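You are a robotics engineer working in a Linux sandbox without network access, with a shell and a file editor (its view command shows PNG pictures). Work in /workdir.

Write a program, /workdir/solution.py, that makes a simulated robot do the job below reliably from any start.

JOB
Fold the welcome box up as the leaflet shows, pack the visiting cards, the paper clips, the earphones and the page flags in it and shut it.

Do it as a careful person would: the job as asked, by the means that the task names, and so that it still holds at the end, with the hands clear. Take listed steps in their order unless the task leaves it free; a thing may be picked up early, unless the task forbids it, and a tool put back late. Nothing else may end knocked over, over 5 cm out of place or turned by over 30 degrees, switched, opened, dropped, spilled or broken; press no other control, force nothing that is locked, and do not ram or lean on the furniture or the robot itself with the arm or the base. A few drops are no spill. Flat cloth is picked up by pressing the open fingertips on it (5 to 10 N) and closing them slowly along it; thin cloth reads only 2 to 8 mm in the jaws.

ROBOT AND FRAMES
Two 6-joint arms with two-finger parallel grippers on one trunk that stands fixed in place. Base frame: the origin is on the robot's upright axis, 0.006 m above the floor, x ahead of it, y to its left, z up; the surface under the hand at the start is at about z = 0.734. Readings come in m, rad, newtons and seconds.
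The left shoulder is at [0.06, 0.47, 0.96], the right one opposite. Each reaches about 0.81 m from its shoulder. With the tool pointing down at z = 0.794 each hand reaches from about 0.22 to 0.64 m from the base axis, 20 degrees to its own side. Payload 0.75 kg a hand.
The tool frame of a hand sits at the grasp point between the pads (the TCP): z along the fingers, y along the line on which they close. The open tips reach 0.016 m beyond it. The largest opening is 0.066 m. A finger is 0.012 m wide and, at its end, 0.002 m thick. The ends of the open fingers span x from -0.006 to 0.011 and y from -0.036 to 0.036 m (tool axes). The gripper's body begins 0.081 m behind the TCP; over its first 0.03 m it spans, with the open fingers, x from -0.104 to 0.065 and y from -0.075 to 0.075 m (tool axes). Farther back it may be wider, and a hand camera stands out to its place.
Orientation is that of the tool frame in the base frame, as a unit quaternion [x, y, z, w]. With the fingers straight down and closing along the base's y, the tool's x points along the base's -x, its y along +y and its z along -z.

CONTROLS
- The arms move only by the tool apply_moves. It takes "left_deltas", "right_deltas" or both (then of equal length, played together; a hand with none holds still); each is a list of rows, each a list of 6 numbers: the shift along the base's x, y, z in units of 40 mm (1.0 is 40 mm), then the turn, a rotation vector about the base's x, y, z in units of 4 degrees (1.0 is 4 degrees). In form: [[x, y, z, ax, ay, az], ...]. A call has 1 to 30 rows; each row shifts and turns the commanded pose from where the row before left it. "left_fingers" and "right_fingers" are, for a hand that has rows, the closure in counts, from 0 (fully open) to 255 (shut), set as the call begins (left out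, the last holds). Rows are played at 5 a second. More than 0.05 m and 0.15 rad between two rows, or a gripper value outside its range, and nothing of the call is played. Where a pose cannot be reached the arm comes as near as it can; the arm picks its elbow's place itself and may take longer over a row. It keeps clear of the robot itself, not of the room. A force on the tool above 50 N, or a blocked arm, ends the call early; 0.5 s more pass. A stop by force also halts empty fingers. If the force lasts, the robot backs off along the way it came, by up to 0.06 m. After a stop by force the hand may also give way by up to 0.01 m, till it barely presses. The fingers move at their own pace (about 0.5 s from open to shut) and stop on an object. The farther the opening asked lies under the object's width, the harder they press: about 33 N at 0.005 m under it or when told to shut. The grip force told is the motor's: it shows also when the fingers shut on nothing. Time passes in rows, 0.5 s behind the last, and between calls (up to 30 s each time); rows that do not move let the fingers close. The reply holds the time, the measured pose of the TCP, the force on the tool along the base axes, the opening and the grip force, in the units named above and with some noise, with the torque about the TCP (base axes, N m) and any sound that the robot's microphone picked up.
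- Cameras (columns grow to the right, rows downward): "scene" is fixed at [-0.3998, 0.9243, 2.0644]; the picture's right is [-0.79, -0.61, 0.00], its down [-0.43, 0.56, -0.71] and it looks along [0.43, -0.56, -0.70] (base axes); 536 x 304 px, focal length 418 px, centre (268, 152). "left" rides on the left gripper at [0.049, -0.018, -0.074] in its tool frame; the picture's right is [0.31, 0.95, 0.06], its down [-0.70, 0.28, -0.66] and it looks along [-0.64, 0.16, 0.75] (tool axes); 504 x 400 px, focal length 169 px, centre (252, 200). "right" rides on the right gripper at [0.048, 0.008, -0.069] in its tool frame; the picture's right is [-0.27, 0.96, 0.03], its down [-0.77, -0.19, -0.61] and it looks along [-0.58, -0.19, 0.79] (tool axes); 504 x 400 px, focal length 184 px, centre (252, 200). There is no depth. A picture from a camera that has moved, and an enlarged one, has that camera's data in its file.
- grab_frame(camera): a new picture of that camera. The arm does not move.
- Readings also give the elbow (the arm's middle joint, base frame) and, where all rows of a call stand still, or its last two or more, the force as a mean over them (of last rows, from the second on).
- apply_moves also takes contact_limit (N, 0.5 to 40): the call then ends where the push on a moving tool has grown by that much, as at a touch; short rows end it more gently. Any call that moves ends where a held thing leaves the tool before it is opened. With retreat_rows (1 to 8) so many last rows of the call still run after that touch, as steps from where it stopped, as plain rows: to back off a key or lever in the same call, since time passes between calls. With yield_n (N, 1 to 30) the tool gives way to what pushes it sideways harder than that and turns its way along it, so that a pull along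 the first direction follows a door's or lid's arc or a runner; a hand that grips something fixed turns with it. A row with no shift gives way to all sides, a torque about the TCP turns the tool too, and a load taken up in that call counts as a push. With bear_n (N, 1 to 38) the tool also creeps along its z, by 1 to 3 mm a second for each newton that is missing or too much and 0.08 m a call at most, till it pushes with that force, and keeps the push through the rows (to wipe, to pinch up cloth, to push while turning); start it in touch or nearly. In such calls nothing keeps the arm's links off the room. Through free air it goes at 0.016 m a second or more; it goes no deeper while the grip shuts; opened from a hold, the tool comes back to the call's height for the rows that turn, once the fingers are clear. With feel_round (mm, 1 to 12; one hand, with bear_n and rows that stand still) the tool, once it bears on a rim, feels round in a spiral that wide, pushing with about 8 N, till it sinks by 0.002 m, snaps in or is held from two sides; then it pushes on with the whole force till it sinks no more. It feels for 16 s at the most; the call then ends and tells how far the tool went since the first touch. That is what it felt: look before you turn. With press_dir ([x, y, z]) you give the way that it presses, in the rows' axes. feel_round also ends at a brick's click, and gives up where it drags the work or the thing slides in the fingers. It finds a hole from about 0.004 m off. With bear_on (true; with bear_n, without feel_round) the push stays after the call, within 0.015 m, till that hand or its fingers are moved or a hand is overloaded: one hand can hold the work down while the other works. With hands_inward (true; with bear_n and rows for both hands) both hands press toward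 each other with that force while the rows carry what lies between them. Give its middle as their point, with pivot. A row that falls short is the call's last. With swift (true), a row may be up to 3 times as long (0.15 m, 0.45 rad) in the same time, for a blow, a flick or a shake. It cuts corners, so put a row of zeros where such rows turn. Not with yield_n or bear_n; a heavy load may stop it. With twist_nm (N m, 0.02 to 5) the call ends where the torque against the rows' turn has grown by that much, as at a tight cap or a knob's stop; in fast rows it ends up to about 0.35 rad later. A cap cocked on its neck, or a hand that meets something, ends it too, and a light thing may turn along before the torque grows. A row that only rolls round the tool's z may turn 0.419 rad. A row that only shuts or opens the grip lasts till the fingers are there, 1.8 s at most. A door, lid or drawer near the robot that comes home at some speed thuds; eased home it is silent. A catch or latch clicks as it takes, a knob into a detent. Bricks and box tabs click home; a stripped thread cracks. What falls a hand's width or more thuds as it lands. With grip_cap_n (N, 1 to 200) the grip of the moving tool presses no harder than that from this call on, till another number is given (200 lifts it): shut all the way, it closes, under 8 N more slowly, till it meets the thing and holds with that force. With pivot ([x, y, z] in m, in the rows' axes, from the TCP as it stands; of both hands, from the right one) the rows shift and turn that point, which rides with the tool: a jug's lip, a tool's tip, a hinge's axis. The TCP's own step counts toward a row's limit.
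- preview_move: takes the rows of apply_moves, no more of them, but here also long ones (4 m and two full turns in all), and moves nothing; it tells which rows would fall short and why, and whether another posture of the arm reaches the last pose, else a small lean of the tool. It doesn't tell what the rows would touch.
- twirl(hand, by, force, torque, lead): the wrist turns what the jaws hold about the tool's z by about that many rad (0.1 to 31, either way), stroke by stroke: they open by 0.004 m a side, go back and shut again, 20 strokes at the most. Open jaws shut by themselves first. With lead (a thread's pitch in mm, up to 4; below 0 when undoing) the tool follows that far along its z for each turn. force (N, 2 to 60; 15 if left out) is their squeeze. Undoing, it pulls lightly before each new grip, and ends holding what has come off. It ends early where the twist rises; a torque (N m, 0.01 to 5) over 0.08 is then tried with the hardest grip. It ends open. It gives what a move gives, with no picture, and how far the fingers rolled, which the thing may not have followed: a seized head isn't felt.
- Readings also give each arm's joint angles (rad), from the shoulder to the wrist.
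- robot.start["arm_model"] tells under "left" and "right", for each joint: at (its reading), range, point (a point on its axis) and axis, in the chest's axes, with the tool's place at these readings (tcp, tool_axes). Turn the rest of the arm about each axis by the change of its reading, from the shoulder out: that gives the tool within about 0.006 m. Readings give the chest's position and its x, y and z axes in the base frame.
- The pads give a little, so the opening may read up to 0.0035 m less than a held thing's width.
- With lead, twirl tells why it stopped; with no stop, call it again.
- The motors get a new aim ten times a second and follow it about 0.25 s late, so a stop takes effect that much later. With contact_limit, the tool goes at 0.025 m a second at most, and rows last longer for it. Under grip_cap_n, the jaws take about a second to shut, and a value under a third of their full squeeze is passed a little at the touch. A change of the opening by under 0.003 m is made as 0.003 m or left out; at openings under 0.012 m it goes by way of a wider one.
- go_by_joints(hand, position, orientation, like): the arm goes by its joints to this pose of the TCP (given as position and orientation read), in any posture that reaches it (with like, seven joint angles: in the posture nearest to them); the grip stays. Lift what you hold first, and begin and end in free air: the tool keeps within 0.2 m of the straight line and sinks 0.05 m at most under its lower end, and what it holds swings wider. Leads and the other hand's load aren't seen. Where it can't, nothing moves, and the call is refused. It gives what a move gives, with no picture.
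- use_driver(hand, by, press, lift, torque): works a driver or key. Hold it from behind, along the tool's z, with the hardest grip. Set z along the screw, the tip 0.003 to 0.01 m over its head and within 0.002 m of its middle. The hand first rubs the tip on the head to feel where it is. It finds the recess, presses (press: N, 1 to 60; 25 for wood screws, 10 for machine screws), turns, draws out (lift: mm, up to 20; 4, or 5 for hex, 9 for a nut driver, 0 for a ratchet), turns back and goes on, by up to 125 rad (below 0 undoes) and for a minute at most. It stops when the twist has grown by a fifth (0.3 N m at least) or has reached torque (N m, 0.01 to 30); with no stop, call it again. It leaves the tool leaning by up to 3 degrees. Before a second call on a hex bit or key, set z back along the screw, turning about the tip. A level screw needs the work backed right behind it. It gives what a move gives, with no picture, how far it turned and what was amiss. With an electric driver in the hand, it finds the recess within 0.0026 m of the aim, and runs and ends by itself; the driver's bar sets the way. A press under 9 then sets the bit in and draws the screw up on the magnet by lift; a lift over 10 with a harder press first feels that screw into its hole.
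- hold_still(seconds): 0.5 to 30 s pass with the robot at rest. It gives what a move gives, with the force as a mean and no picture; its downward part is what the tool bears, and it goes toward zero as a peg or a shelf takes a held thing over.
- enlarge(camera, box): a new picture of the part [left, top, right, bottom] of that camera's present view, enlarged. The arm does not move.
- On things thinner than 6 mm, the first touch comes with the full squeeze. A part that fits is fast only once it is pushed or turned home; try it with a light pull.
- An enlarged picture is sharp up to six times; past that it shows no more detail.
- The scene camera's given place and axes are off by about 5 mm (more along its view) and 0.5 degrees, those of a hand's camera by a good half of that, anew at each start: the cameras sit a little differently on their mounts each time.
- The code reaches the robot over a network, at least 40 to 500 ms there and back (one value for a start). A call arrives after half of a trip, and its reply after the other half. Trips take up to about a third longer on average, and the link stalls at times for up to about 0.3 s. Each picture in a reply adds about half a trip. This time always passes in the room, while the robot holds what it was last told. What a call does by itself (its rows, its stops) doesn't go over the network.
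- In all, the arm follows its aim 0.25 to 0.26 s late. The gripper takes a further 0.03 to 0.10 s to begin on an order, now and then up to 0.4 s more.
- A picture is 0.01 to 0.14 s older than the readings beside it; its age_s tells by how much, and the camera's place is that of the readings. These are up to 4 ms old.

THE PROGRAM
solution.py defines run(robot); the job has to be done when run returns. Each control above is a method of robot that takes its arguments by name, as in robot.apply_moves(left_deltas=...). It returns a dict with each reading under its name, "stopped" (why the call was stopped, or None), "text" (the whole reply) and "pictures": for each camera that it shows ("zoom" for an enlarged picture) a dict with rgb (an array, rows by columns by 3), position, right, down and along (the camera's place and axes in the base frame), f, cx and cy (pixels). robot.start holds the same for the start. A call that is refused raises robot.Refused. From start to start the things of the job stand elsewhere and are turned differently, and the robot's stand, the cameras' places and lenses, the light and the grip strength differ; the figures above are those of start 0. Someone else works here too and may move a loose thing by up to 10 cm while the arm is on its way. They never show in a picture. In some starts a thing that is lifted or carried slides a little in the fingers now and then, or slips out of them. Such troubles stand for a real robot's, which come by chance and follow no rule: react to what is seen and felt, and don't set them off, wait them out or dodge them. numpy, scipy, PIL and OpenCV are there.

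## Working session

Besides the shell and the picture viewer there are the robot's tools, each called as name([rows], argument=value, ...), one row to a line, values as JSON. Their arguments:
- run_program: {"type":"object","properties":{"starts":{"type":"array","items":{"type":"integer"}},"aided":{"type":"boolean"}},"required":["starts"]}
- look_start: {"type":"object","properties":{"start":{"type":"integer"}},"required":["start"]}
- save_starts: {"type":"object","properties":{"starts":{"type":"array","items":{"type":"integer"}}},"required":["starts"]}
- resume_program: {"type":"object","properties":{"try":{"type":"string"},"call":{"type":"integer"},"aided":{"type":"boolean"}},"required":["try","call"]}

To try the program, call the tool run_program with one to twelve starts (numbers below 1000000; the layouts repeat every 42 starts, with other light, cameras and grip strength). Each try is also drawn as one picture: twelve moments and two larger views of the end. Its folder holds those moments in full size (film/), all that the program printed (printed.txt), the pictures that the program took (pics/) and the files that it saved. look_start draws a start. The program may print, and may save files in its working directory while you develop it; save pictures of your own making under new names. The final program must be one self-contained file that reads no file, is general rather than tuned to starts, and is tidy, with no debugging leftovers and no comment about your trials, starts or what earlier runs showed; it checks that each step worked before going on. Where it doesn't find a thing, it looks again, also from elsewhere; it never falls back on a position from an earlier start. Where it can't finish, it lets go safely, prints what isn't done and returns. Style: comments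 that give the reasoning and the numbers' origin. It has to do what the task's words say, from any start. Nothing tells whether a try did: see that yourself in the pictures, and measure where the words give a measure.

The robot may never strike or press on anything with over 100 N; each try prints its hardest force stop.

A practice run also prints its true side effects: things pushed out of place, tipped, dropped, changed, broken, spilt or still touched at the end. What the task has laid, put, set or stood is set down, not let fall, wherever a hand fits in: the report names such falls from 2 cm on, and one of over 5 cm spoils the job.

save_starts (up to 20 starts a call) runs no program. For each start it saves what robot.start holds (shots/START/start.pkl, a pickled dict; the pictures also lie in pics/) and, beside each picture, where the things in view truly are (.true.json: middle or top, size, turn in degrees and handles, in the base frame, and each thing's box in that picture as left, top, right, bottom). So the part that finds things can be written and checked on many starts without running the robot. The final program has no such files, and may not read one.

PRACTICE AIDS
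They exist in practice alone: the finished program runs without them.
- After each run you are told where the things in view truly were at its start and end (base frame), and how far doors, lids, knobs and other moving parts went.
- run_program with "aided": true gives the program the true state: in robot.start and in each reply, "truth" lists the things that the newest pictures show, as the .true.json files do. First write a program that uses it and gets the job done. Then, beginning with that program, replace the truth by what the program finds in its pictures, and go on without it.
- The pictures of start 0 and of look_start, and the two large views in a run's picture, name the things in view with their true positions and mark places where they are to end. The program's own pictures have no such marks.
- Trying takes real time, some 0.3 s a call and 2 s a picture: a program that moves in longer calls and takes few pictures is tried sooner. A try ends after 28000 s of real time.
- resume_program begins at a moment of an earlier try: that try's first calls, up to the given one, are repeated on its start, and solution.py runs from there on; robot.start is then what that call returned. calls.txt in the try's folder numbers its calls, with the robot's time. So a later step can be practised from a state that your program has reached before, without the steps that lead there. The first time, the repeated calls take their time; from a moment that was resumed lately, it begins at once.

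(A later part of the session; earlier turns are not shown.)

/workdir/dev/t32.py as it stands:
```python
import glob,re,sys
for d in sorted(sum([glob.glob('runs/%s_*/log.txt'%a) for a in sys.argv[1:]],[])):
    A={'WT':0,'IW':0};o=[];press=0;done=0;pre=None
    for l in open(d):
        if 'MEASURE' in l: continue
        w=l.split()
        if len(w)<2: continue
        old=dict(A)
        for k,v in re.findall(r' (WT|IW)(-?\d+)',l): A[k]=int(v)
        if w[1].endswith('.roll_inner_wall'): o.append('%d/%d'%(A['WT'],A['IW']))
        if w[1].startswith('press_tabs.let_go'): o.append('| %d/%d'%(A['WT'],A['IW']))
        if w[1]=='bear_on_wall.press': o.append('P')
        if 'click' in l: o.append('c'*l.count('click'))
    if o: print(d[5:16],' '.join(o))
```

```bash
cd /workdir && cat dev/harness.py; echo ------; cat dev/stub.py; echo ------; cat dev/t36.py; ls runs/101_start108/pics | tail -40 | tr '\n' ' '; cut -c1-150 runs/101_start108/calls.txt | sed -n '305,325p;420,481p' | awk '{printf "%s %s %s; ", $1,$2,substr($4,1,4)}'
```

```text
# ---- dev harness
import pickle, sys
np.set_printoptions(precision=1, suppress=True, linewidth=200)
CAL = {16: dict(left=[-5.9, 4.0, -7.5, 23.8, -9.2, 23.7, -0.0, -6.0, -5.2, -2.9, -2.5, 0.1, -2.8, 2.0, -1.2, -0.1, 0.0, -2.8, -5.9], right=[-13.4, 1.5, -7.8, 46.3, -12.1, -42.3, 4.7, -0.4, -3.6, -0.8, -3.7, -0.1, -3.4, -4.0, -3.7, 0.0, -0.0, -4.9, -2.4], box=([0.3665, -0.0171, 0.7478], -2.35)),
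 12: dict(left=[13.5, 0.9, -0.4, -47.7, 16.0, -32.5, 1.2, -2.1, 1.1, -3.9, -4.3, 0.6, 2.4, -2.4, -2.8, 0.1, -0.2, -3.3, -6.0], right=[5.3, 1.7, 1.4, -21.4, 4.4, 67.2, 1.1, 3.0, -2.5, -2.4, -2.5, 0.3, 1.4, 1.1, 0.2, 0.0, -0.3, -4.5, -4.0], box=([0.4034, -0.0115, 0.7418], -13.2))}
SHORT = {'left side': 'LS', 'right side': 'RS', 'left front ear': 'LF', 'right front ear': 'RF', 'left back ear': 'LB', 'right back ear': 'RB', 'front wall': 'FW', 'wall top': 'WT', 'inner wall': 'IW', 'back wall': 'BW', 'lid': 'LID', 'left lid wing': 'LW', 'right lid wing': 'RW', 'lid flap': 'FL'}
def _box(x0, x1, y0, y1, z0, z1, st=8):
    g = np.stack(np.meshgrid(*[np.linspace(a, b, int(abs(b - a) / st) + 2) for a, b in ((x0, x1), (y0, y1), (z0, z1))], indexing='ij'), -1)
    m = np.ones(g.shape[:3], bool); m[1:-1, 1:-1, 1:-1] = False
    return g[m]
_BODY = np.vstack([_box(-18, 20, -75, 75, -98, -72), _box(38, 72, -30, 30, -105, -65), _box(-112, -36, -23, 23, -135, -95), _box(-36, 22, -35, 35, -200, -100)])
def _cloud(arm, o):
    P = Posture(arm.side, joint_angles(arm.side, arm.tcp, arm.axes)); T, R, pt = P.tcp, P.axes, P.joint_points; f = []
    for s in range(0, 89, 4):
        for y in (o + .1 * s, o + min(.47 * s, 17 + .3 * (s - 36), 25.5)):
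            for x in np.linspace(max(-2 - .36 * s, -26), min(8 + .3 * s, 28), 4): f += [(x, y, 16 - s), (x, -y, 16 - s)]
    a = (pt[3] + (pt[2] - pt[3]) * np.linspace(0, 1, 20)[:, None])[:, None] + np.vstack([np.eye(3), -np.eye(3)]) * 30
    return T + np.array(f) @ R.T, np.vstack([T + _BODY @ R.T, a.reshape(-1, 3)])
import io
class _P(pickle.Pickler):
    def persistent_id(p, o): return 'spy' if type(o) is Spy else 'ZERO' if type(o) is View else o.__name__ if isinstance(o, type) and globals().get(o.__name__) is o else None
def freeze(o):
    b = io.BytesIO(); _P(b).dump(o); return b.getvalue()
class Spy:
    """wraps the robot: counts calls, logs, saves state"""
    def __init__(s, robot):
        s.robot = robot; s.start = robot.start; s.Refused = robot.Refused; s.n = 0; s.job = None; s.states = {}; s.th = {}; s.old = []; s.oldbox = ''
        s.dry = type(robot).__name__ == 'Dry'; s.f = open('/dev/null' if s.dry else 'log.txt', 'w'); s.note(robot.start); s.r = robot.start; s.op = {}; s.pics = []
    def note(s, r):
        t = r.get('truth') or []
        if isinstance(t, dict): t = t['things']
        s.fresh = {x['name']: x for x in t}; s.th.update(s.fresh)
    def ang(s): return {b: s.th['welcome box ' + a]['now'] for a, b in SHORT.items() if 'welcome box ' + a in s.th}
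    def frame(s):
        f = s.job.rig.frame; yaw = f.yaw
        if s.dry or 'welcome box' not in s.th: return f
        c = np.array(s.th['welcome box']['centre']) * 1000
        for n, sg, off in (('back wall', 0, (0, 81.5)), ('front wall', 180, (0, -81.6)), ('left side', 90, (-86.5, 0)), ('right side', -90, (86.5, 0))):
            if 'welcome box ' + n in s.fresh:
                t = s.fresh['welcome box ' + n]; a = t['axis']; yaw = np.degrees(np.arctan2(a[1], a[0])) - sg
                if 'welcome box' not in s.fresh: c = np.array(t['pivot']) * 1000 - turn(EZ, yaw) @ [*off, 0]
                yaw = (yaw + 90) % 180 - 90; break
        return Frame([c[0], c[1], f.origin[2]], yaw, f.hand)
    def changes(s):
        now = ['%s%.0f' % kv for kv in s.ang().items() if abs(kv[1]) > .5]; A = s.ang()
        if A.get('IW', 0) > 55 and (s.job.rig.sounds.count('click') < 2 or 'click' in s.r.get('text', '')):
            c = np.cumsum([A['FW'], A['WT'], A['IW']]); now.append('tab%.1f,%.1f' % (-81.6 - cos(c) @ [49.3, 6.5, 49.9], 1.5 + sin(c) @ [49.3, 6.5, 49.9]))
        o = ' '.join(a for a in now if a not in s.old); s.old = now
        if 'welcome box' in s.th:
            f = s.frame(); g = s.job.rig.frame; v = ' box%.0f,%.0f,%.0f' % (*g.from_base(f.origin)[:2], (f.yaw - g.yaw) * g.hand) + (' tilt%d' % s.th['welcome box']['tilt'] if s.th['welcome box']['tilt'] else '')
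            v = v.replace('-0', '0')
            if v != s.oldbox: o += v
            s.oldbox = v
        return o
    def __getattr__(s, name):
        def call(**k):
            r = getattr(s.robot, name)(**k); s.n += 1; s.note(r); s.k = k
            if name in ('grab_frame', 'enlarge'):
                s.f.write('%d %s %s %s\n' % (s.n, s.caller(), name, k['camera'])); s.pics.append(dict(n=s.n, caller=s.caller(), ang=s.ang(), th=dict(s.th), reply={**{a: b for a, b in r.items() if a not in ('truth', 'text')}, 'pictures': {c: {a: b for a, b in p.items() if a != 'rgb'} for c, p in r['pictures'].items()}}, job=None if s.dry else freeze(s.job)))
            else: s.r = r
            return r
        return call
    def caller(s):
        f = sys._getframe(2); o = []
        while f and len(o) < 2:
            if type(f.f_locals.get('self')).__name__ not in ('Arm', 'Rig') and f.f_code.co_name not in ('_take', 'call', 'sweep', '<lambda>', 'g'): o.append(f.f_code.co_name)
            elif f.f_code.co_name in ('settle', 'touch', 'press', 'insist', 'give_way'): o.append(f.f_code.co_name)
            if f.f_code.co_name == 'run': break
            f = f.f_back
        return '.'.join(o[::-1])
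    def close(s):
        s.states[s.n] = freeze(s.job); s.f.close()
        if not s.dry: pickle.dump((s.states, s.pics), open('state.pkl', 'wb'))
_take0, _set0, _follow0 = Rig.take, Arm.set_aim, Rig.follow
def _take(self, reply):
    s = self.robot
    if s.dry:
        for a in self.arms:
            P = Posture(a.side, a.q_aim); reply.update({a.name + '_position': P.tcp / 1000, a.name + '_orientation': Rotation.from_matrix(P.axes).as_quat(), a.name + '_joint angles': np.insert(a.q_aim, 2, 0), a.name + '_opening': max(s.op.get(a.name, 66), 8) / 1000})
    n = len(self.sounds); _take0(self, reply)
    if 'camera' in s.k: return
    arms = [a for a in self.arms if a.name + '_deltas' in s.k]; arms = [a for a in arms if a is not self.holder] or arms; o = ''
    for a in arms: o += ' %s %.0f,%.0f,%.1f e%.0f,%.0f,%.0f' % (a.name[0].upper(), *a.where(), *(a.where() - a.aim().point)) + (' f%.0f,%.0f,%.0f' % tuple(a.aim().force) if a.force.any() else '') + ' F%.0f,%.0f,%.0f' % tuple(-np.array(reply[a.name + '_wrist_force']) @ self.frame.axes) + (' w%.1f' % a.opening if a.name + '_fingers' in s.k else '')
    s.f.write('%d %s%s %s %s%s\n' % (s.n, s.caller(), o.replace('-0,', '0,'), s.changes(), ' '.join(self.sounds[n:]), ' STOP ' + reply['stopped'][:70] if reply['stopped'] else ' '.join(l for l in reply['text'].splitlines() if not l.startswith(('left_', 'right_', 'chest', 'clock', 'heard', 'truth')) and 'joints allow' not in l)[:200])); s.f.flush()
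def _set(self, point, axes, force):
    _set0(self, point, axes, force); s = self.rig.robot; q = self.q_aim
    if (q[2] < .35 or q[2] > 3.05 or q[4] < .25 or q[4] > 2.15 or abs(q[3]) > 3 or abs(q[5]) > 3 or q[1] > 1.18) and s.__dict__.get('w1') != s.n: s.w1 = s.n; print(s.n, 'UNREACH', s.caller(), self.name, self.aim().point.round(), q.round(2).tolist(), file=sys.stdout if s.dry else s.f)
    if s.dry:
        from scipy.spatial import cKDTree
        C = [_cloud(a, s.op.get(a.name, 66) / 2) for a in self.rig.arms]
        if len(C) < 2: return
        d = cKDTree(np.vstack(C[0])).query(np.vstack(C[1]))[0].min(); z = min(c[1][:, 2].min() for c in C) - self.rig.frame.origin[2]
        pf = min(np.maximum(c[1][:, 0] - 185, c[1][:, 2] - 830).min() for c in C)
        if min(d, z + 5, pf) < 10 and s.__dict__.get('w2') != s.n: s.w2 = s.n; print('WARN', s.n, s.caller(), 'hands %d table %d platform %d' % (d, z, pf), *[a.aim().point.round().astype(int).tolist() for a in self.rig.arms])
def _follow(self, paths, step=30.0, openings=None, **k):
    for a, w in (openings or {}).items(): self.robot.op[a.name] = w
    _follow0(self, paths, step, openings, **k)
Rig.take, Arm.set_aim, Rig.follow = _take, _set, _follow
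def _saving(f):
    def g(self, *a, **k):
        f(self, *a, **k); s = self.robot
        if not s.dry: s.states[s.n] = freeze(s.job)
    return g
Rig.play, Rig.wait = _saving(Rig.play), _saving(Rig.wait)
def say(job, tag):
    s = job.rig.robot; print(s.n, tag, 't%.0f' % s.r['clock'], ' '.join('%s%.0f' % kv for kv in s.ang().items() if abs(kv[1]) > .5))
def shot(job, size=350, at=(0, 0, 30)):
    s = job.rig.robot
    if 'sc' not in s.__dict__: s.sc = s.grab_frame(camera='scene')['pictures']['scene']
    p = s.sc; d = job.rig.frame.to_base(at) / 1000 - p['position']; z = d @ p['along']; u, v = p['cx'] + p['f'] * (d @ p['right']) / z, p['cy'] + p['f'] * (d @ p['down']) / z; h = size / 2000 * p['f'] / z
    s.enlarge(camera='scene', box=[int(max(0, u - h * 1.76)), int(max(0, v - h)), int(min(536, u + h * 1.76)), int(min(304, v + h))])
def given(job, n):
    c = CAL[n]; job.rig.frame = Frame(np.array(c['box'][0]) * 1000, c['box'][1]); job.rig.frame = job.rig.robot.frame()
    for a in job.rig.arms:
        x = np.array(c[a.name]); a.zero = x[:6] / 1000; a.give = np.r_[0, x[15:], 0] / 1000; a.shift = x[12:15]; a.aim_here()
def run(robot):
    s = Spy(robot)
    if s.dry: Arm.touch = lambda self, direction=-EZ, reach=8: self.nudge(6 * unit(direction)) or True
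    if s.dry: Job.drag = lambda self, within=0: setattr(self.rig, 'frame', self.home); Job.bear_on_wall = lambda self, n: self.back.go(RIDGE_HAND, RIDGE, force=-36 * bearing(-18))
    if s.dry:
        def take(self, name, goals):
            g = self.guesses[name][0]; cost, arm, axes, goal = self.plan(g, goals); print('WARN plan', name, arm.name, round(cost, 2), axes[:, 2].round(2), goal.origin, goal.yaw)
            arm.swing(axes, PAD_HEIGHT - 150 * axes[:, 2], PADS, g.frame, WIDE); arm.go(axes, PAD_HEIGHT, tip=PADS, frame=g.frame, opening=g.size[1]); return arm, axes, goal
        Packer.take, Packer.survey, Packer.clear, Eyes.fit_errors = take, lambda *a: 0, lambda *a: 0, lambda *a: 0
    if s.dry and not STATE: Job.pack = lambda self: 0
    if STATE:
        class U(pickle.Unpickler):
            def persistent_load(u, n): return s if n == 'spy' else globals()[n]
        jobs = [(U(io.BytesIO(b)).load(), c) for b, c in STATE]
        job, CALL = jobs[0] if s.dry else min(jobs, key=lambda j: sum(norm(a.reading[0] - 1000 * np.array(robot.start[a.name + '_position'])) for a in j[0].rig.arms)); job.rig.robot = s
        if not hasattr(job, 'angles'): job.angles = job.eyes.angles = defaultdict(float, job.eyes.angles)
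        for a in job.rig.arms: a.__dict__.setdefault('laden', False)
        job.__dict__.setdefault('foothold', job.rig.holder and job.rig.holder.where()); job.packer.__dict__.setdefault('fetched', {}); job.packer.__dict__.setdefault('pushed', set())
        if not s.dry:
            for a in job.rig.arms: a.read(robot.start)
    else: job = Job(Rig(s)); CALL = 0
    s.job = job; s.n = CALL
    if not s.dry: getattr(sys.stdout, 'reconfigure', dict)(line_buffering=True)
    try: experiment(job)
    except Exception as e:
        if s.dry: raise
        import traceback; traceback.print_exc(file=s.f); print('CRASH', s.n, repr(e)[:150])
    finally: s.close()
def _track(job): job.rig.frame = job.rig.robot.frame()
Job.track = _track
_etrack, _emeasure = Eyes.track, Eyes.measure
def _et(self, *a, **k):
    s = self.rig.robot
    if s.dry: return True
    f = _etrack(self, *a, **k)
    g = s.frame(); h = self.rig.frame
    s.f.write('%d TRACK %s err %.0f,%.0f,%.1f at %.0f,%.0f,%.0f t%.0f\n' % (s.n, f, *(h.origin - g.origin)[:2], h.yaw - g.yaw, *h.origin[:2], h.yaw, s.r['clock'])); return f
def _em(self, views, names):
    s = self.rig.robot
    if s.dry: return
    _emeasure(self, views, names); h = self.rig.frame.hand
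    s.f.write('%d MEASURE %s\n' % (s.n, ' '.join('%s=%.0f/%.0f' % (short(n, h), self.angles[n], s.ang().get(short(n, h), -99)) for n in names)))
Eyes.measure = _em
_clear = Job.stand_clear
def _sc(self):
    import traceback
    s = self.rig.robot
    if sys.exc_info()[0]:
        s.f.write('%d TROUBLE %r\n' % (s.n, sys.exc_info()[1]))
        if sys.exc_info()[0] is not Trouble: traceback.print_exc(file=sys.stdout if s.dry else s.f)
    _clear(self)
Job.stand_clear = _sc
_insp = Job.inspect
def _in(self, *a, **k):
    v = _insp(self, *a, **k); s = self.rig.robot
    if not s.dry: s.states[s.n] = freeze(s.job)
    return v
Job.inspect = _in
def short(n, hand):
    if isinstance(n, str): return SHORT.get(n, 'FL')
    return SHORT[('right ' if n[1] * hand > 0 else 'left ') + n[0].replace('wing', 'lid wing')]
Eyes.track = _et
_gl = Eyes.glance
def _eg(self, arm):
    s = self.rig.robot
    if s.dry: return
    _gl(self, arm); g = s.frame(); h = self.rig.frame
    s.f.write('%d TRACK glance err %.0f,%.0f,%.1f\n' % (s.n, *(h.origin - g.origin)[:2], h.yaw - g.yaw))
Eyes.glance = _eg
_fp = find_pack
def find_pack(views, name, frame, span):
    p = _fp(views, name, frame, span); s = views[0].arm.rig.robot
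    if not s.dry and span[0] < 160 and name in s.th:
        t = s.th[name]; s.f.write('%d PACK %s %d/%d %.2f err %.0f,%.0f,%.0f size %.0f,%.0f\n' % (s.n, name[-5:], len(views), span[0], p.score, *(p.frame.origin[:2] - 1000 * np.array(t['centre'][:2])), (p.frame.yaw - t['yaw'] + 45) % 90 - 45, *(np.sort(p.size[:2]) - 1000 * np.sort(t['size'][:2]))))
    return p
_sl = Job.sight_lid
def _sight(self, flap):
    s = self.rig.robot
    if s.dry:
        self.front.go(FLAP_HAND, (0, -115, self.front.where()[2]), (0, -110, 35), tip=FOREMOST, step=8); return {94: 81, 90: 90}.get(flap, 62)
    v = _sl(self, flap); A = s.ang(); s.f.write('%d MEASURE sight=%.0f/%.0f\n' % (s.n, v, A.get('LID', 0) + A.get('BW', 0) - 90)); return v
Job.sight_lid = _sight
------
import pickle
def run(robot):
    out=[robot.start]
    for c in ('right','left'): out.append(robot.grab_frame(camera=c))
    th={}
    for r in out:
        t=r.get('truth') or []
        if isinstance(t,dict): t=t['things']
        th.update({x['name']:x for x in t})
    print(' '.join('%s=%.1f'%(''.join(w[0] for w in n.split()[2:]).upper(),x['now']) for n,x in th.items() if 'now' in x and abs(x['now'])>1), th['welcome box']['centre'], th['welcome box']['yaw'], th['welcome box']['tilt'])
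    print({k:v for k,v in robot.start.items() if k[-8:] in ('position','st_force','_opening') and 'chest' not in k})
    pickle.dump((out,th),open('snap.pkl','wb'))
------
import glob,re,sys
for d in sys.argv[1:]:
    A={'FW':0,'WT':0,'IW':0};o=[];last=None
    for l in open('runs/%s/log.txt'%d):
        if 'MEASURE' in l: continue
        w=l.split()
        if len(w)<2: continue
        for k,v in re.findall(r' (FW|WT|IW)(-?\d+)',l): A[k]=int(v)
        cur='%d/%d/%d'%tuple(A.values())
        if cur!=last and max(A.values())>0: o.append('%s:%s=%s'%(w[0],w[1].split('.')[-1][:4],cur))
        last=cur
        if A['WT']+A['IW']>75: break
    print(d,' '.join(o))
287_right.json 287_right.png 289_right.json 289_right.png 306_right.json 306_right.png 308_right.json 308_right.png 311_left.json 311_left.png 313_left.json 313_left.png 326_right.json 326_right.png 328_right.json 328_right.png 374_right.json 374_right.png 376_right.json 376_right.png 379_left.json 379_left.png 381_left.json 381_left.png 395_right.json 395_right.png 397_right.json 397_right.png 439_right.json 439_right.png 441_right.json 441_right.png 444_left.json 444_left.png 446_left.json 446_left.png 459_right.json 459_right.png 461_right.json 461_right.png 305 702.1 appl; 306 703.2 appl; 307 704.2 appl; 308 705.1 appl; 309 706.4 appl; 310 707.5 appl; 311 708.7 appl; 312 709.6 appl; 313 711.3 appl; 314 712.9 appl; 315 714.4 appl; 316 715.3 appl; 317 716.2 appl; 318 719.4 appl; 319 720.9 appl; 320 722.2 appl; 321 723.1 appl; 322 725.9 appl; 323 731.2 appl; 324 732.7 appl; 325 736.0 appl; 420 885.5 appl; 421 886.4 appl; 422 887.3 appl; 423 888.9 appl; 424 889.8 appl; 425 890.7 appl; 426 891.9 appl; 427 893.2 appl; 428 894.4 appl; 429 895.3 appl; 430 896.4 appl; 431 897.7 appl; 432 899.1 appl; 433 900.0 appl; 434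 900.9 appl; 435 902.2 appl; 436 903.1 appl; 437 904.2 appl; 438 905.4 appl; 439 906.3 appl; 440 907.4 appl; 441 908.3 appl; 442 909.7 appl; 443 910.6 appl; 444 911.5 appl; 445 912.4 appl; 446 913.4 appl; 447 914.3 appl; 448 915.6 appl; 449 916.6 appl; 450 917.6 appl; 451 918.7 appl; 452 919.6 appl; 453 920.8 appl; 454 922.1 appl; 455 923.2 appl; 456 924.1 appl; 457 925.1 appl; 458 926.0 appl; 459 926.9 appl; 460 928.5 appl; 461 930.1 appl; 462 931.4 appl; 463 932.3 appl; 464 933.5 appl; 465 937.0 appl; 466 938.5 appl; 467 940.0 appl; 468 941.0 appl; 469 943.6 appl; 470 948.8 appl; 471 950.3 appl; 472 951.6 appl; 473 952.5 appl; 474 953.5 appl; 475 955.4 appl; 476 956.9 appl; 477 958.2 appl; 478 959.1 appl; 479 960.1 appl; 480 962.0 appl; 481 963.6 appl; 
```

```bash
cd /workdir && python3 dev/t32.py 077 078 083 085 | cut -c1-140; cat src/c_eyes.py
```

```text
077_start0/ 8/20 18/32 30/41 48/42 66/42 77/48 91/49 94/54 | 71/109 P cc P
077_start11 32/1 43/4 55/6 70/13 75/25 90/30 93/31 98/38 98/50 | 70/110 P cc P
077_start15 21/5 38/11 50/14 67/16 71/30 72/43 73/68 75/74 75/74 | 70/110 P cc P
077_start17 28/1 40/5 55/9 77/10 84/18 91/30 98/38 98/39 98/52 | 66/114 P P P P P P cc P
077_start18 29/1 43/5 57/9 69/14 72/28 78/40 79/45 81/57 83/67 | 69/111 P cc P
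077_start19 19/6 35/12 51/16 68/16 84/16 98/18 99/30 98/48 | 71/109 P cc P
077_start2/ 29/1 41/4 55/8 69/13 74/24 94/30 94/27 98/35 98/34 98/45 98/45 | 75/105 P cc P
077_start9/ 22/6 37/10 54/14 69/18 74/33 96/30 98/35 98/49 | 71/109 P cc P
078_start11 22/1 40/7 54/10 68/14 71/31 76/46 77/45 81/58 86/64 | 72/108 P cc P
078_start18 30/1 44/5 60/9 70/13 73/29 78/43 79/46 89/48 89/48 92/55 | 70/110 P cc 85/94 85/94 85/94 85/94 85/94 85/94 85/94 85/94 | 85/96 P
078_start3/ 27/1 41/5 56/9 69/14 74/26 88/32 98/34 98/49 98/49 | 71/110 P cc P
078_start43 26/1 43/6 55/9 69/14 72/32 86/37 97/42 98/50 98/50 | 70/110 P cc P
078_start46 30/1 45/5 60/9 69/16 72/30 76/46 77/48 84/57 84/56 90/60 90/59 | 71/109 P cc P
078_start47 28/1 42/5 56/9 70/16 92/16 92/30 97/39 97/36 98/46 | 66/114 P cc P P P P P 93/86 93/86 93/86 93/86 93/86 93/86 93/86 93/86 | 90/
078_start49 26/2 41/6 53/9 68/13 74/24 88/32 98/37 98/50 98/50 | 72/108 P cc P
078_start50 21/4 36/9 49/13 65/14 71/27 72/41 76/63 79/71 | 70/110 P P cc P
078_start56 16/1 34/9 52/11 69/13 73/28 89/34 98/36 98/50 | 71/109 P cc P
078_start58 30/1 44/4 61/9 69/14 72/30 88/35 98/36 98/46 | 69/111 P cc P
083_start42 31/1 43/4 59/9 70/15 72/29 81/40 82/41 86/50 90/58 | 71/109 P cc P
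083_start44 26/3 41/7 56/11 69/15 74/30 87/35 97/42 98/49 | 71/109 P cc P
083_start48 24/5 37/9 52/13 66/14 89/16 93/25 97/37 97/38 98/54 | 68/112 P cc P
083_start51 30/3 44/6 59/10 75/12 91/12 99/20 99/34 99/36 99/46 | 71/109 P cc P
083_start52 30/1 45/5 60/9 70/16 72/31 70/54 71/53 76/65 77/65 81/69 81/69 | 71/110 P cc P
083_start54 30/1 43/5 59/9 68/14 71/28 71/44 81/57 84/67 | 70/110 P cc P
083_start55 30/1 45/5 61/9 69/18 73/33 86/36 87/35 97/37 98/38 98/47 | 67/113 P cc P
083_start57 31/2 44/4 55/7 71/12 75/23 90/30 97/39 97/38 98/52 | 67/113 P cc P
083_start59 10/1 33/12 52/12 69/14 72/28 85/33 88/34 98/37 98/52 | 73/108 P cc P
083_start60 23/4 39/9 57/13 70/16 72/31 84/38 85/38 94/45 98/51 | 72/108 P cc P
083_start61 21/4 38/10 54/13 69/16 72/31 90/31 98/37 98/37 98/52 | 69/111 P cc P
083_start89 3/22 11/39 18/56 19/71 18/91 14/117 14/124 14/133 | 59/120 P P cc P
085_start20 29/1 42/4 59/9 70/13 73/27 75/47 84/52 84/52 93/54 94/53 | 70/110 P cc P
085_start21 16/8 32/15 47/19 66/19 72/32 87/35 98/36 98/50 | 72/109 P cc P
085_start22 28/1 42/5 55/9 69/13 74/24 80/37 81/41 86/49 91/56 | 72/108 P cc P
085_start23 21/2 40/8 56/11 72/11 90/11 98/18 98/34 98/34 99/48 | 69/111 P cc P
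085_start24 28/2 41/6 56/10 69/15 73/28 92/32 98/37 98/37 98/50 | 70/110 P cc P
085_start25 21/6 36/12 51/16 67/18 70/32 74/46 77/46 81/56 84/65 | 71/109 P cc P
085_start26 25/3 42/8 50/10 71/12 74/25 80/36 97/36 98/51 98/51 | 70/110 P cc P
085_start27 34/4 43/5 58/9 68/16 71/31 82/40 85/40 91/47 98/50 98/49 | 70/110 P cc P
085_start28 11/6 29/17 47/18 68/18 71/30 76/46 77/48 80/59 85/66 86/65 | 70/110 P cc P
085_start29 21/1 35/6 53/11 68/13 75/20 81/39 83/44 91/44 94/44 97/48 97/49 | 65/115 P cc P
085_start30 6/1 32/12 52/12 71/12 90/12 98/18 98/35 98/47 | 71/109 P P cc P
085_start31 23/3 40/8 50/11 66/12 85/18 97/19 98/21 98/35 98/36 98/48 | 65/115 P cc P


# ======================================================================== looking about

# Where the box is folded: from here both hands reach every panel with the leans that they need.
WORK_X = 406.0
# Poses for calibration, (heading, lean_x, lean_y) and place, for the arm on the +y side of the work place.
# They span the postures of the job, because what is left of the error grows with the distance from them.
SIGHTS = [((180, 0, 14), (0, 150, 160)), ((180, 0, 45), (0, 80, 110)), ((135, -15, 15), (0, 0, 170)),
          ((90, 10, 36), (70, 55, 110)), ((90, -10, 10), (-70, 55, 110)), ((90, 0, 55), (0, 60, 120)),
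          ((180, 10, 0), (-20, 110, 150)), ((270, 10, 24), (60, 130, 110)), ((270, -10, 12), (-70, 130, 110)),
          ((270, 0, 40), (0, 0, 100))]
# How large the errors of the readings run, in the order of Arm.zero, give, shift and seat (the task
# gives some mm and 2 to 6 degrees in all; the forearm and the wrist have most of it).
ERRORS = np.array([12, 6, 8, 40, 20, 40] + [0, 0.5, 0.5, 5, 5, 0] + [3000] * 3 + [3000] * 3 + [4] * 3) / 1000
# How far a box on the table may be off in shift (mm) and turn (rad).
LEVEL = [8, 8, 0.5, 0.002, 0.002, 0.05]


class Eyes:
    """Keeps the box's frame, and the `angles` of its creases, up to date from pictures."""

    def __init__(self, rig):
        self.rig, self.angles, self.doubted = rig, defaultdict(float), ZERO
        pictures = rig.robot.start['pictures']
        self.white = {name: white_of(picture) for name, picture in pictures.items()}

    def view(self, arm=None):
        """A new picture from this arm's camera, or from the fixed one."""
        name = arm.name if arm else 'scene'
        return View(self.rig.robot.grab_frame(camera=name)['pictures'][name], self.white[name], arm)

    def visit(self, arm, lean, point):
        """Goes to a pose that is given for the arm on the +y side of the work place."""
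        arm.swing(tool(*lean), point, frame=Frame([WORK_X, 0, self.rig.frame.origin[2]], 0, arm.side), opening=WIDE)

    def park(self, arm):
        """Takes an arm to its own side, out of the other's way and higher than the standing lid."""
        self.visit(arm, (180, 0, 0), (-20, 400, 220))

    def find_blank(self):
        """Finds the flat blank roughly, with all three cameras, and makes its frame the one to work in."""
        views = [self.view(arm) for arm in (None, *self.rig.arms)]
        # The task gives the table's height to 1 cm, which will do until calibrate() has measured it.
        frame = locate_box(views, Frame([WORK_X, 0, 740]), {}, (150, 250, 180), 12000)
        # The blank is symmetric, so one with its lid toward -y is the mirror image of one with it toward +y.
        hand = 1 if cos(frame.yaw) > 0 else -1
        self.rig.frame = Frame(frame.origin, (frame.yaw + 90) % 180 - 90, hand)

    def calibrate(self):
        """Finds the errors of both arms' readings, with the flat blank as the target."""
        views = []
        for arm in self.rig.arms:
            self.park(arm)
        for arm in self.rig.arms:
            for lean, point in SIGHTS:
                self.visit(arm, lean, point)
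                views.append(self.view(arm))
            self.park(arm)
        self.fit_errors(views)

    def fit_errors(self, views):
        """Finds the errors under which all these looks put the blank in one and the same place."""
        rig, rough, sightings = self.rig, self.rig.frame, []
        for view in views:
            frame = locate_box([view], rough, {}, (50, 50, 10), 1000)
            fit = fit_box([view], frame, {}, (20, 20, 20, 0.1, 0.1, 0.1), reaches=(25, 16, 12, 8, 5, 3, 2))
            if fit.points > 60 and fit.share > 0.6:       # enough of the outline to fix all six freedoms
                # The arm itself stands within about 0.6 mm and 2 mrad of its model.
                lever = np.eye(6)
                lever[:3, 3:] = np.cross(np.eye(3), fit.shift - frame.from_base(view.place)).T
                scatter = fit.covariance + lever @ np.diag([0.6] * 3 + [0.002] * 3) ** 2 @ lever.T
                sightings.append((view, (frame.to_base(fit.shift) - view.place) @ view.axes,
                                  view.axes.T @ frame.axes @ spin(fit.swing), np.linalg.cholesky(np.linalg.inv(scatter)).T))

        def misses(x):
            for arm, errors in zip(rig.arms, x[4:].reshape(2, -1) * ERRORS):
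                arm.zero, arm.give, arm.shift, arm.seat = np.split(errors, [6, 12, 15])
                arm.aim_here()
            rig.frame = frame = Frame(rough.origin + x[:3], rough.yaw + x[3], rough.hand)
            found = []
            for view, origin, axes, weights in sightings:
                view.correct()
                shift, swing = frame.from_base(view.place + view.axes @ origin), spin_of(frame.axes.T @ view.axes @ axes)
                found.append(weights @ np.append(shift, swing))
            return np.concatenate([*found, x[4:]])

        x = np.ones(4 + 2 * len(ERRORS))       # the blank's shift and yaw, then both arms' errors in units of ERRORS
        for tolerance in (30, 8, 2):      # a look that has fitted the wrong edges counts for less and less
            x = optimize.least_squares(misses, x, loss='cauchy', f_scale=tolerance, max_nfev=10).x
        # All misses count in standard deviations. They get large if the blank was moved between the looks.
        scatter = np.sqrt((misses(x)[:6 * len(sightings)].reshape(-1, 6) ** 2).mean(1))
        if (scatter < 2.5).sum() < 0.75 * len(views) or abs(x[4:]).max() > 5:
            misses(0 * x)
            raise Trouble('the looks at the blank do not agree')

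    def track(self, views, loose=()):
        """Finds where the box has got to, allowing for some play in the `loose` creases; tells whether it is seen."""
        if 20 < self.angles['front wall'] < 80:     # till the raised wall is locked, all three of its creases have play
            loose = list(dict.fromkeys([*loose, *FRONT_WALLS]))
        found = []
        for span in (None, (25, 25, 8), (130, 130, 45)):        # it has stayed, crept, or been moved by someone
            frame = locate_box(views, self.rig.frame, self.angles, span) if span else self.rig.frame
            fit = fit_box(views, frame, self.angles, LEVEL + [15] * len(loose), loose)
            found.append((fit, frame.moved(*fit.shift[:2], np.degrees(fit.swing[2]))))
        fit, frame = max(found, key=lambda pair: pair[0].points)
        seen = fit.points >= 50 and fit.share >= 0.6        # 50 points are 250 mm of edge, more than any one side has
        if seen:
            self.rig.frame = frame
        return seen

    def glance(self, arm):
        """Checks the box's place past a pack in the hand, which hides too much of it for a wider search."""
        # It has just been found, to about 2 mm. Given more play, the fit would take a finger's edge for the box's.
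        frame = self.rig.frame
        fit = fit_box([self.view(arm)], frame, self.angles, [*np.divide(LEVEL, 4), 15], ['back wall'], (8, 5, 3, 2))
        if fit.points >= 50 and fit.share >= 0.85:
            self.rig.frame = frame.moved(*fit.shift[:2], np.degrees(fit.swing[2]))
        elif (fit.points < 12 or fit.share < 0.7) and norm(frame.origin - self.doubted) > 5:
            self.doubted = frame.origin     # if a free hand then finds it in the same place, it was only hidden
            raise Trouble('the box is not seen where it was')

    def measure(self, views, names):
        """Finds how far one crease, or two in a row, are bent.

        The cut edges show also a panel that stands over the box, but other edges can mimic them.
        So the silhouette decides between what they say, what is expected and a crease that has stayed flat.
        """
        frame, expected, options = self.rig.frame, {name: self.angles[name] for name in names}, []
        for guess in (*scan_creases(views, frame, self.angles, names), expected, dict.fromkeys(names, 5.0)):
            angles = {**self.angles, **guess}
            if angles[names[0]] < 60 or 'lid' in names:       # the silhouette shows these angles more finely
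                angles = fit_box(views, frame, angles, LEVEL + [8] * len(names), names, (8, 5, 3, 2)).angles
            options.append(angles)
        # A later option has to be better by more than the area's noise, about 0.3 %.
        areas = [card_covered(views, frame, angles) * 0.997 ** rank for rank, angles in enumerate(options)]
        self.angles.update(options[np.argmax(areas)])
```

```bash
cd /workdir && cat dev/t24.py; echo -----; cat dev/t33.py | head -40; echo -----; cat dev/stock.py; echo ----; tail -n 12 runs/089_start39/solution.py | cut -c1-200; echo ----; tail -n 22 runs/095_start39/solution.py | cut -c1-220; python3 dev/t32.py 099 089; grep -n "class View" -A32 src/b_vision.py
```

```text
exec(open('dev/env.py').read())
src=open('src/c_eyes.py').read().replace("        if (scatter < 2.5)","        print(len(sightings),np.sort(scatter)[::-1][:8],'max err %.1f at %d'%(abs(x[4:]).max(),abs(x[4:]).argmax()%21),x[:4])\n        if (scatter < 2.5)").replace("            if fit.points > 60 and","            if not (fit.points > 60 and fit.share > .6): print('bad',views.index(view),fit.points,round(fit.share,2),end='; ')\n            if fit.points > 60 and")
exec(src)
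for run in sys.argv[1:]:
    R=records(run,'calibrate')
    for k in range(0,len(R),20):
        j=R[k+19]['job']; arms={a.name:a for a in j.rig.arms}; V=[View(r['pic'],j.eyes.white[r['cam']],arms[r['cam']]) for r in R[k:k+20]]; print(run,end=' ')
        try: j.eyes.fit_errors(V)
        except Trouble as t: print(t)
-----
exec(open('dev/env.py').read())
out=[]
for d in sorted(glob.glob('runs/08[3569]_*')):
    try: R=records(d[5:],'glance')
    except Exception as e: print(d,e); continue
    for r in R:
        j=r['job']; out.append((d[5:],r['n'],r['view'],j.rig.frame,dict(j.angles),r['view'].arm is j.front))
rng=np.random.default_rng(0)
T=[2,2,0.5,0.002,0.002,0.012,15]
res=[];mv=[]
for d,n,v,f,A,front in out:
    fit=fit_box([v],f,A,T,['back wall'],(8,5,3,2))
    res.append((fit.points,fit.share,norm(fit.shift[:2]),np.trace(fit.covariance[:2,:2]),d,n))
    for k in range(3):
        a=rng.uniform(0,360);r=rng.uniform(25,90)
        g=fit_box([v],f.moved(r*cos(a),r*sin(a),rng.uniform(-10,10)),A,T,['back wall'],(8,5,3,2)); mv.append((g.points,g.share))
for k in (0,1):
    print([ '%s:%d %d %.2f %.1f %.1f'%(r[4],r[5],*r[:4]) for r in sorted(res,key=lambda r:r[k])[:5]])
print([ '%s:%d %d %.2f %.1f %.1f'%(r[4],r[5],*r[:4]) for r in sorted(res,key=lambda r:-r[2])[:5]])
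mv=np.array(mv)
for p,s in ((12,.7),(12,.6),(10,.5),(20,.85)): print(p,s,'moved passes',((mv[:,0]>=p)&(mv[:,1]>=s)).mean())
-----
# montage of the last look into the box before shutting, for each start of a run
import sys,glob,json,numpy as np,cv2
ims=[]
for d in sorted(glob.glob('runs/%s_*'%sys.argv[1])):
    F=sorted(glob.glob(d+'/pics/*.json'),key=lambda f:int(f.split('/')[-1].split('_')[0]))
    f=[f for f in F if json.load(open(f))['position'][2]>0.93][-1]
    im=cv2.imread(f[:-4]+'png')[60:330,90:410].copy();cv2.putText(im,d.split('start')[1],(4,22),0,.8,(0,0,255),2);ims.append(im)
ims+=[ims[0]*0]*(-len(ims)%5)
cv2.imwrite('pics/m.png',cv2.resize(np.vstack([np.hstack(ims[i:i+5]) for i in range(0,len(ims),5)]),None,fx=.85,fy=.85,interpolation=cv2.INTER_AREA))
----
        t = s.th[name]; s.f.write('%d PACK %s %d/%d %.2f err %.0f,%.0f,%.0f size %.0f,%.0f\n' % (s.n, name[-5:], len(views), span[0], p.score, *(p.frame.origin[:2] - 1000 * np.array(t['centre'][:2])),
    return p
_sl = Job.sight_lid
def _sight(self, flap):
    s = self.rig.robot
    if s.dry:
        self.front.go(FLAP_HAND, (0, -115, self.front.where()[2]), (0, -110, 35), tip=FOREMOST, step=8); return {94: 81, 90: 90}.get(flap, 62)
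    v = _sl(self, flap); A = s.ang(); s.f.write('%d MEASURE sight=%.0f/%.0f\n' % (s.n, v, A.get('LID', 0) + A.get('BW', 0) - 90)); return v
Job.sight_lid = _sight
def experiment(job):
    if job.home: Job.look = Job.make_room = lambda self: 0
    job.do()
----
    return p
_sl = Job.sight_lid
def _sight(self, flap):
    s = self.rig.robot
    if s.dry:
        self.front.go(FLAP_HAND, (0, -115, self.front.where()[2]), (0, -110, 35), tip=FOREMOST, step=8); return {94: 81, 90: 90}.get(flap, 62)
    v = _sl(self, flap); A = s.ang(); s.f.write('%d MEASURE sight=%.0f/%.0f\n' % (s.n, v, A.get('LID', 0) + A.get('BW', 0) - 90)); return v
Job.sight_lid = _sight
def experiment(job):
    rig=job.rig; f=rig.frame; R,L=job.front,job.back
    job.eyes.doubted=ZERO
    tcp,axes=R.true_pose(); tip=tcp+axes@R.tip
    rig.frame=Frame(np.append((tip+[-2,2.2,0]-turn(EZ,3)@[38,-78.4,0])[:2],f.origin[2]),3,f.hand)
    job.angles.update(dict.fromkeys(SIDE_WALLS + FRONT_WALLS + FRONT_EARS, 90))
    rig.holder=None; L.tip=np.array(TIPS)
    for a,force in ((R,(0,0,0.)),(L,(0,-8.6,-26.6))):
        a.aim_here(); a.force=np.array(force); a.sent=a.command()
    job.get_off_wall(); job.recentre()
    job.let_go=lambda *a: 0
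    del job.let_go
    Job.let_go=lambda *a: 0
    job.press_tabs(); job.release_wall(WIDE); job.lock_front_wall()
089_start32 26/4 41/9 56/13 68/18 71/31 71/50 72/52 74/66 74/77 | 69/111 P cc P
089_start39 8/16 20/31 35/37 50/37 68/38 86/37 88/36 98/39 98/52 | 71/109 P cc P
099_start89 3/22 7/28 8/28 15/40 25/45 42/48 59/48 65/55 70/66 72/81 | 68/112 P cc P
85:class View:
86-    """A picture, freed of its colour cast, and the true place of its camera."""
87-
88-    def __init__(self, picture, white, arm=None):
89-        self.colour = cv2.GaussianBlur(np.float32((picture['rgb'] + 3.0) / white), (0, 0), 0.7)
90-        self.colour /= np.percentile(self.colour[..., 0], 85)       # the table, or the card, comes to about 1
91-        self.focal, self.centre = picture['f'], np.array([picture['cx'], picture['cy']]) - 0.5
92-        (self.place, self.axes), self.arm = camera_pose(picture), arm
93-        if arm:
94-            axes = self.axes @ arm.mount[1].T
95-            self.q = joint_angles(arm.side, self.place - axes @ arm.mount[0], axes)
96-            self.correct()
97-
98-    def correct(self):
99-        """Places a hand's camera by the arm's present calibration."""
100-        (tcp, axes), mount, seat = self.arm.true_pose(self.q), self.arm.mount, self.arm.seat
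101-        self.place, self.axes = tcp + axes @ (mount[0] + seat[:3]), axes @ spin(seat[3:]) @ mount[1]
102-
103-    def depth(self, points):
104-        return (points - self.place) @ self.axes[:, 2]
105-
106-    def pixels(self, points):
107-        seen = (points - self.place) @ self.axes
108-        return self.centre + self.focal * seen[..., :2] / np.maximum(seen[..., 2:], 1.0)
109-
110-    def card(self, darkest=-1.0):
111-        """+1 where the picture shows brown card, -1 where it shows something else, 0 where it is dark (an arm)."""
112-        red, green, blue = np.log(cv2.GaussianBlur(self.colour, (0, 0), 1.0)).transpose(2, 0, 1)
113-        # Against the table, the card has 9 to 21 % more red than green and 16 to 46 % more green than blue.
114-        brown = (red - blue > 0.17) & (red - green > 0.03) & (red - green < 0.4)
115-        return np.float32(np.where(brown, 1.0 * (red > darkest), -1.0 * (red > -0.75)))
116-
117-    def cuts(self):
```

save_starts(starts=[108,117])

```text
shots/108: start.pkl, pics/000_scene.true.json, pics/000_right.true.json, pics/000_left.true.json
shots/117: start.pkl, pics/000_scene.true.json, pics/000_right.true.json, pics/000_left.true.json
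```

```bash
cd /workdir && cat dev/env.py dev/dry.py; ls runs/101_start108/pics/*.png | head -30 | xargs -n1 basename | tr '\n' ' '; cat runs/101_start108/pics/306_right.json | head -c 700; grep -n "def white_of" -A8 src/b_vision.py; grep -n "^SIDE_WALLS\|^FRONT_\|^BACK_EARS" src/b_vision.py
```

```text
import sys,glob,pickle,json,time;sys.path.insert(0,'/workdir/dev')
exec(''.join(open(f).read() for f in sorted(glob.glob('/workdir/src/*.py'))))
from PIL import Image
from util import truth
np.set_printoptions(precision=1,suppress=True,linewidth=200)
def true_frame(th):
    loc={'lid':(0,207.2),'left lid wing':(-100.8,210.3),'right lid wing':(100.8,210.3),'lid flap':(0,303.6),'back wall':(0,106.1),'left back ear':(-111,105.7),'right back ear':(111,105.7),'left front ear':(-111,-107.5),'right front ear':(111,-107.5),'inner wall':(0,-161.8),'front wall':(0,-106.3),'wall top':(0,-134.2)}
    A=np.array([v for k,v in loc.items() if 'welcome box '+k in th]);B=1000*np.array([th['welcome box '+k]['centre'][:2] for k in loc if 'welcome box '+k in th])
    a=A-A.mean(0);b=B-B.mean(0);ang=np.degrees(np.arctan2((a[:,0]*b[:,1]-a[:,1]*b[:,0]).sum(),(a*b).sum()));t=th['welcome box']
    return Frame(np.r_[B.mean(0)-turn(EZ,ang)[:2,:2]@A.mean(0),1000*(t['centre'][2]+sum(t['foot_top_z']))/3-1.5],ang)
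def overlay(view,*sets,k=1):
    im=cv2.resize(np.uint8(np.clip(view.colour*170,0,255)),None,fx=k,fy=k)
    for P,c in zip(sets,[(0,0,255),(255,0,0),(0,255,0)]):
        for u,v in (view.pixels(P)[view.depth(P)>10]+.5)*k-.5:
            if abs(u)+abs(v)<5000: cv2.circle(im,(int(round(u)),int(round(v))),1,c,-1)
    return im
def sheet(ims,cols,scale=1,f='pics/m.png'):
    h=max(i.shape[0] for i in ims);w=max(i.shape[1] for i in ims);ims=[np.pad(i,((0,h-i.shape[0]),(0,w-i.shape[1]),(0,0))) for i in ims];ims+=[ims[0]*0]*(-len(ims)%cols)
    Image.fromarray(cv2.resize(np.vstack([np.hstack(ims[i:i+cols]) for i in range(0,len(ims),cols)]),None,fx=scale,fy=scale,interpolation=cv2.INTER_AREA)).save('/workdir/'+f)
import io
class _U(pickle.Unpickler):
    def persistent_load(u,n): return None if n=='spy' else globals()[n]
def thaw(b): return _U(io.BytesIO(b)).load()
def records(run,who=''):
    d=glob.glob('/workdir/runs/%s*'%run)[0];out=[]
    F=sorted(glob.glob(d+'/pics/*.png'),key=lambda f:int(f.split('/')[-1].split('_')[0]));A=pickle.load(open(d+'/state.pkl','rb'))[1];F=F[-len(A):]
    for i,r in enumerate(A):
        if who not in r['caller']: continue
        (cam,p),=r['reply']['pictures'].items();f=[F[i]]
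        if not f: continue
        p['rgb']=np.array(Image.open(f[0]).convert('RGB'));r['cam']=cam;r['pic']=p;r['job']=j=thaw(r['job'])
        arm={a.name:a for a in j.rig.arms}.get(cam);r['view']=View(p,j.eyes.white.get(cam,j.eyes.white['scene']),arm);out.append(r)
    return out
import sys,pickle,importlib.util,numpy as np,io,contextlib
sys.path.insert(0,'dev')
n=int(sys.argv[1])
class Dry:
    Refused=KeyError
    def __init__(s):
        s.start=pickle.load(open(f'shots/{n}/start.pkl','rb'));s.r=dict(s.start);s.r['text']='heard: click, click';s.r['stopped']=None
    def apply_moves(s,**k): return s.r
    def hold_still(s,**k): return s.r
    def grab_frame(s,**k): return dict(pictures=s.r['pictures'])
    def enlarge(s,**k): return dict(pictures={'zoom':s.r['pictures']['scene']})
b=io.StringIO(); sys.path.insert(0,'.'); import solution
try:
    with contextlib.redirect_stdout(b): solution.run(Dry())
finally: print('\n'.join(l for l in b.getvalue().split('\n') if 'UNREACH' in l or 'WARN' in l)[:1800] or 'dry ok')
000_left.png 000_right.png 000_scene.png 001_scene.png 002_left.png 003_right.png 008_left.png 011_left.png 013_left.png 016_left.png 018_left.png 021_left.png 024_left.png 027_left.png 029_left.png 032_left.png 036_right.png 039_right.png 041_right.png 044_right.png 046_right.png 049_right.png 052_right.png 055_right.png 057_right.png 060_right.png 065_left.png 067_left.png 069_left.png 073_right.png {"position": [0.3208, -0.1284, 0.9946], "right": [0.1999, 0.943, 0.2659], "down": [0.7595, -0.3206, 0.5661], "along": [0.6191, 0.0888, -0.7803], "f": 183.4, "cx": 252.0, "cy": 200.0, "age_s": 0.108}78:def white_of(picture):
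79-    """A camera's colour cast: the table and the walls are nearly grey, and they are the palest things in view."""
80-    colours = picture['rgb'].reshape(-1, 3) + 3.0
81-    white = np.median(colours[colours.min(1) >= np.percentile(colours.min(1), 75)], axis=0)
82-    return white / white[1]
83-
84-
85-class View:
86-    """A picture, freed of its colour cast, and the true place of its camera."""
58:SIDE_WALLS, FRONT_EARS, BACK_EARS = ([(kind, side) for side in (-1, 1)] for kind in ('side', 'front ear', 'back ear'))
59:FRONT_WALLS = ['front wall', 'wall top', 'inner wall']
```

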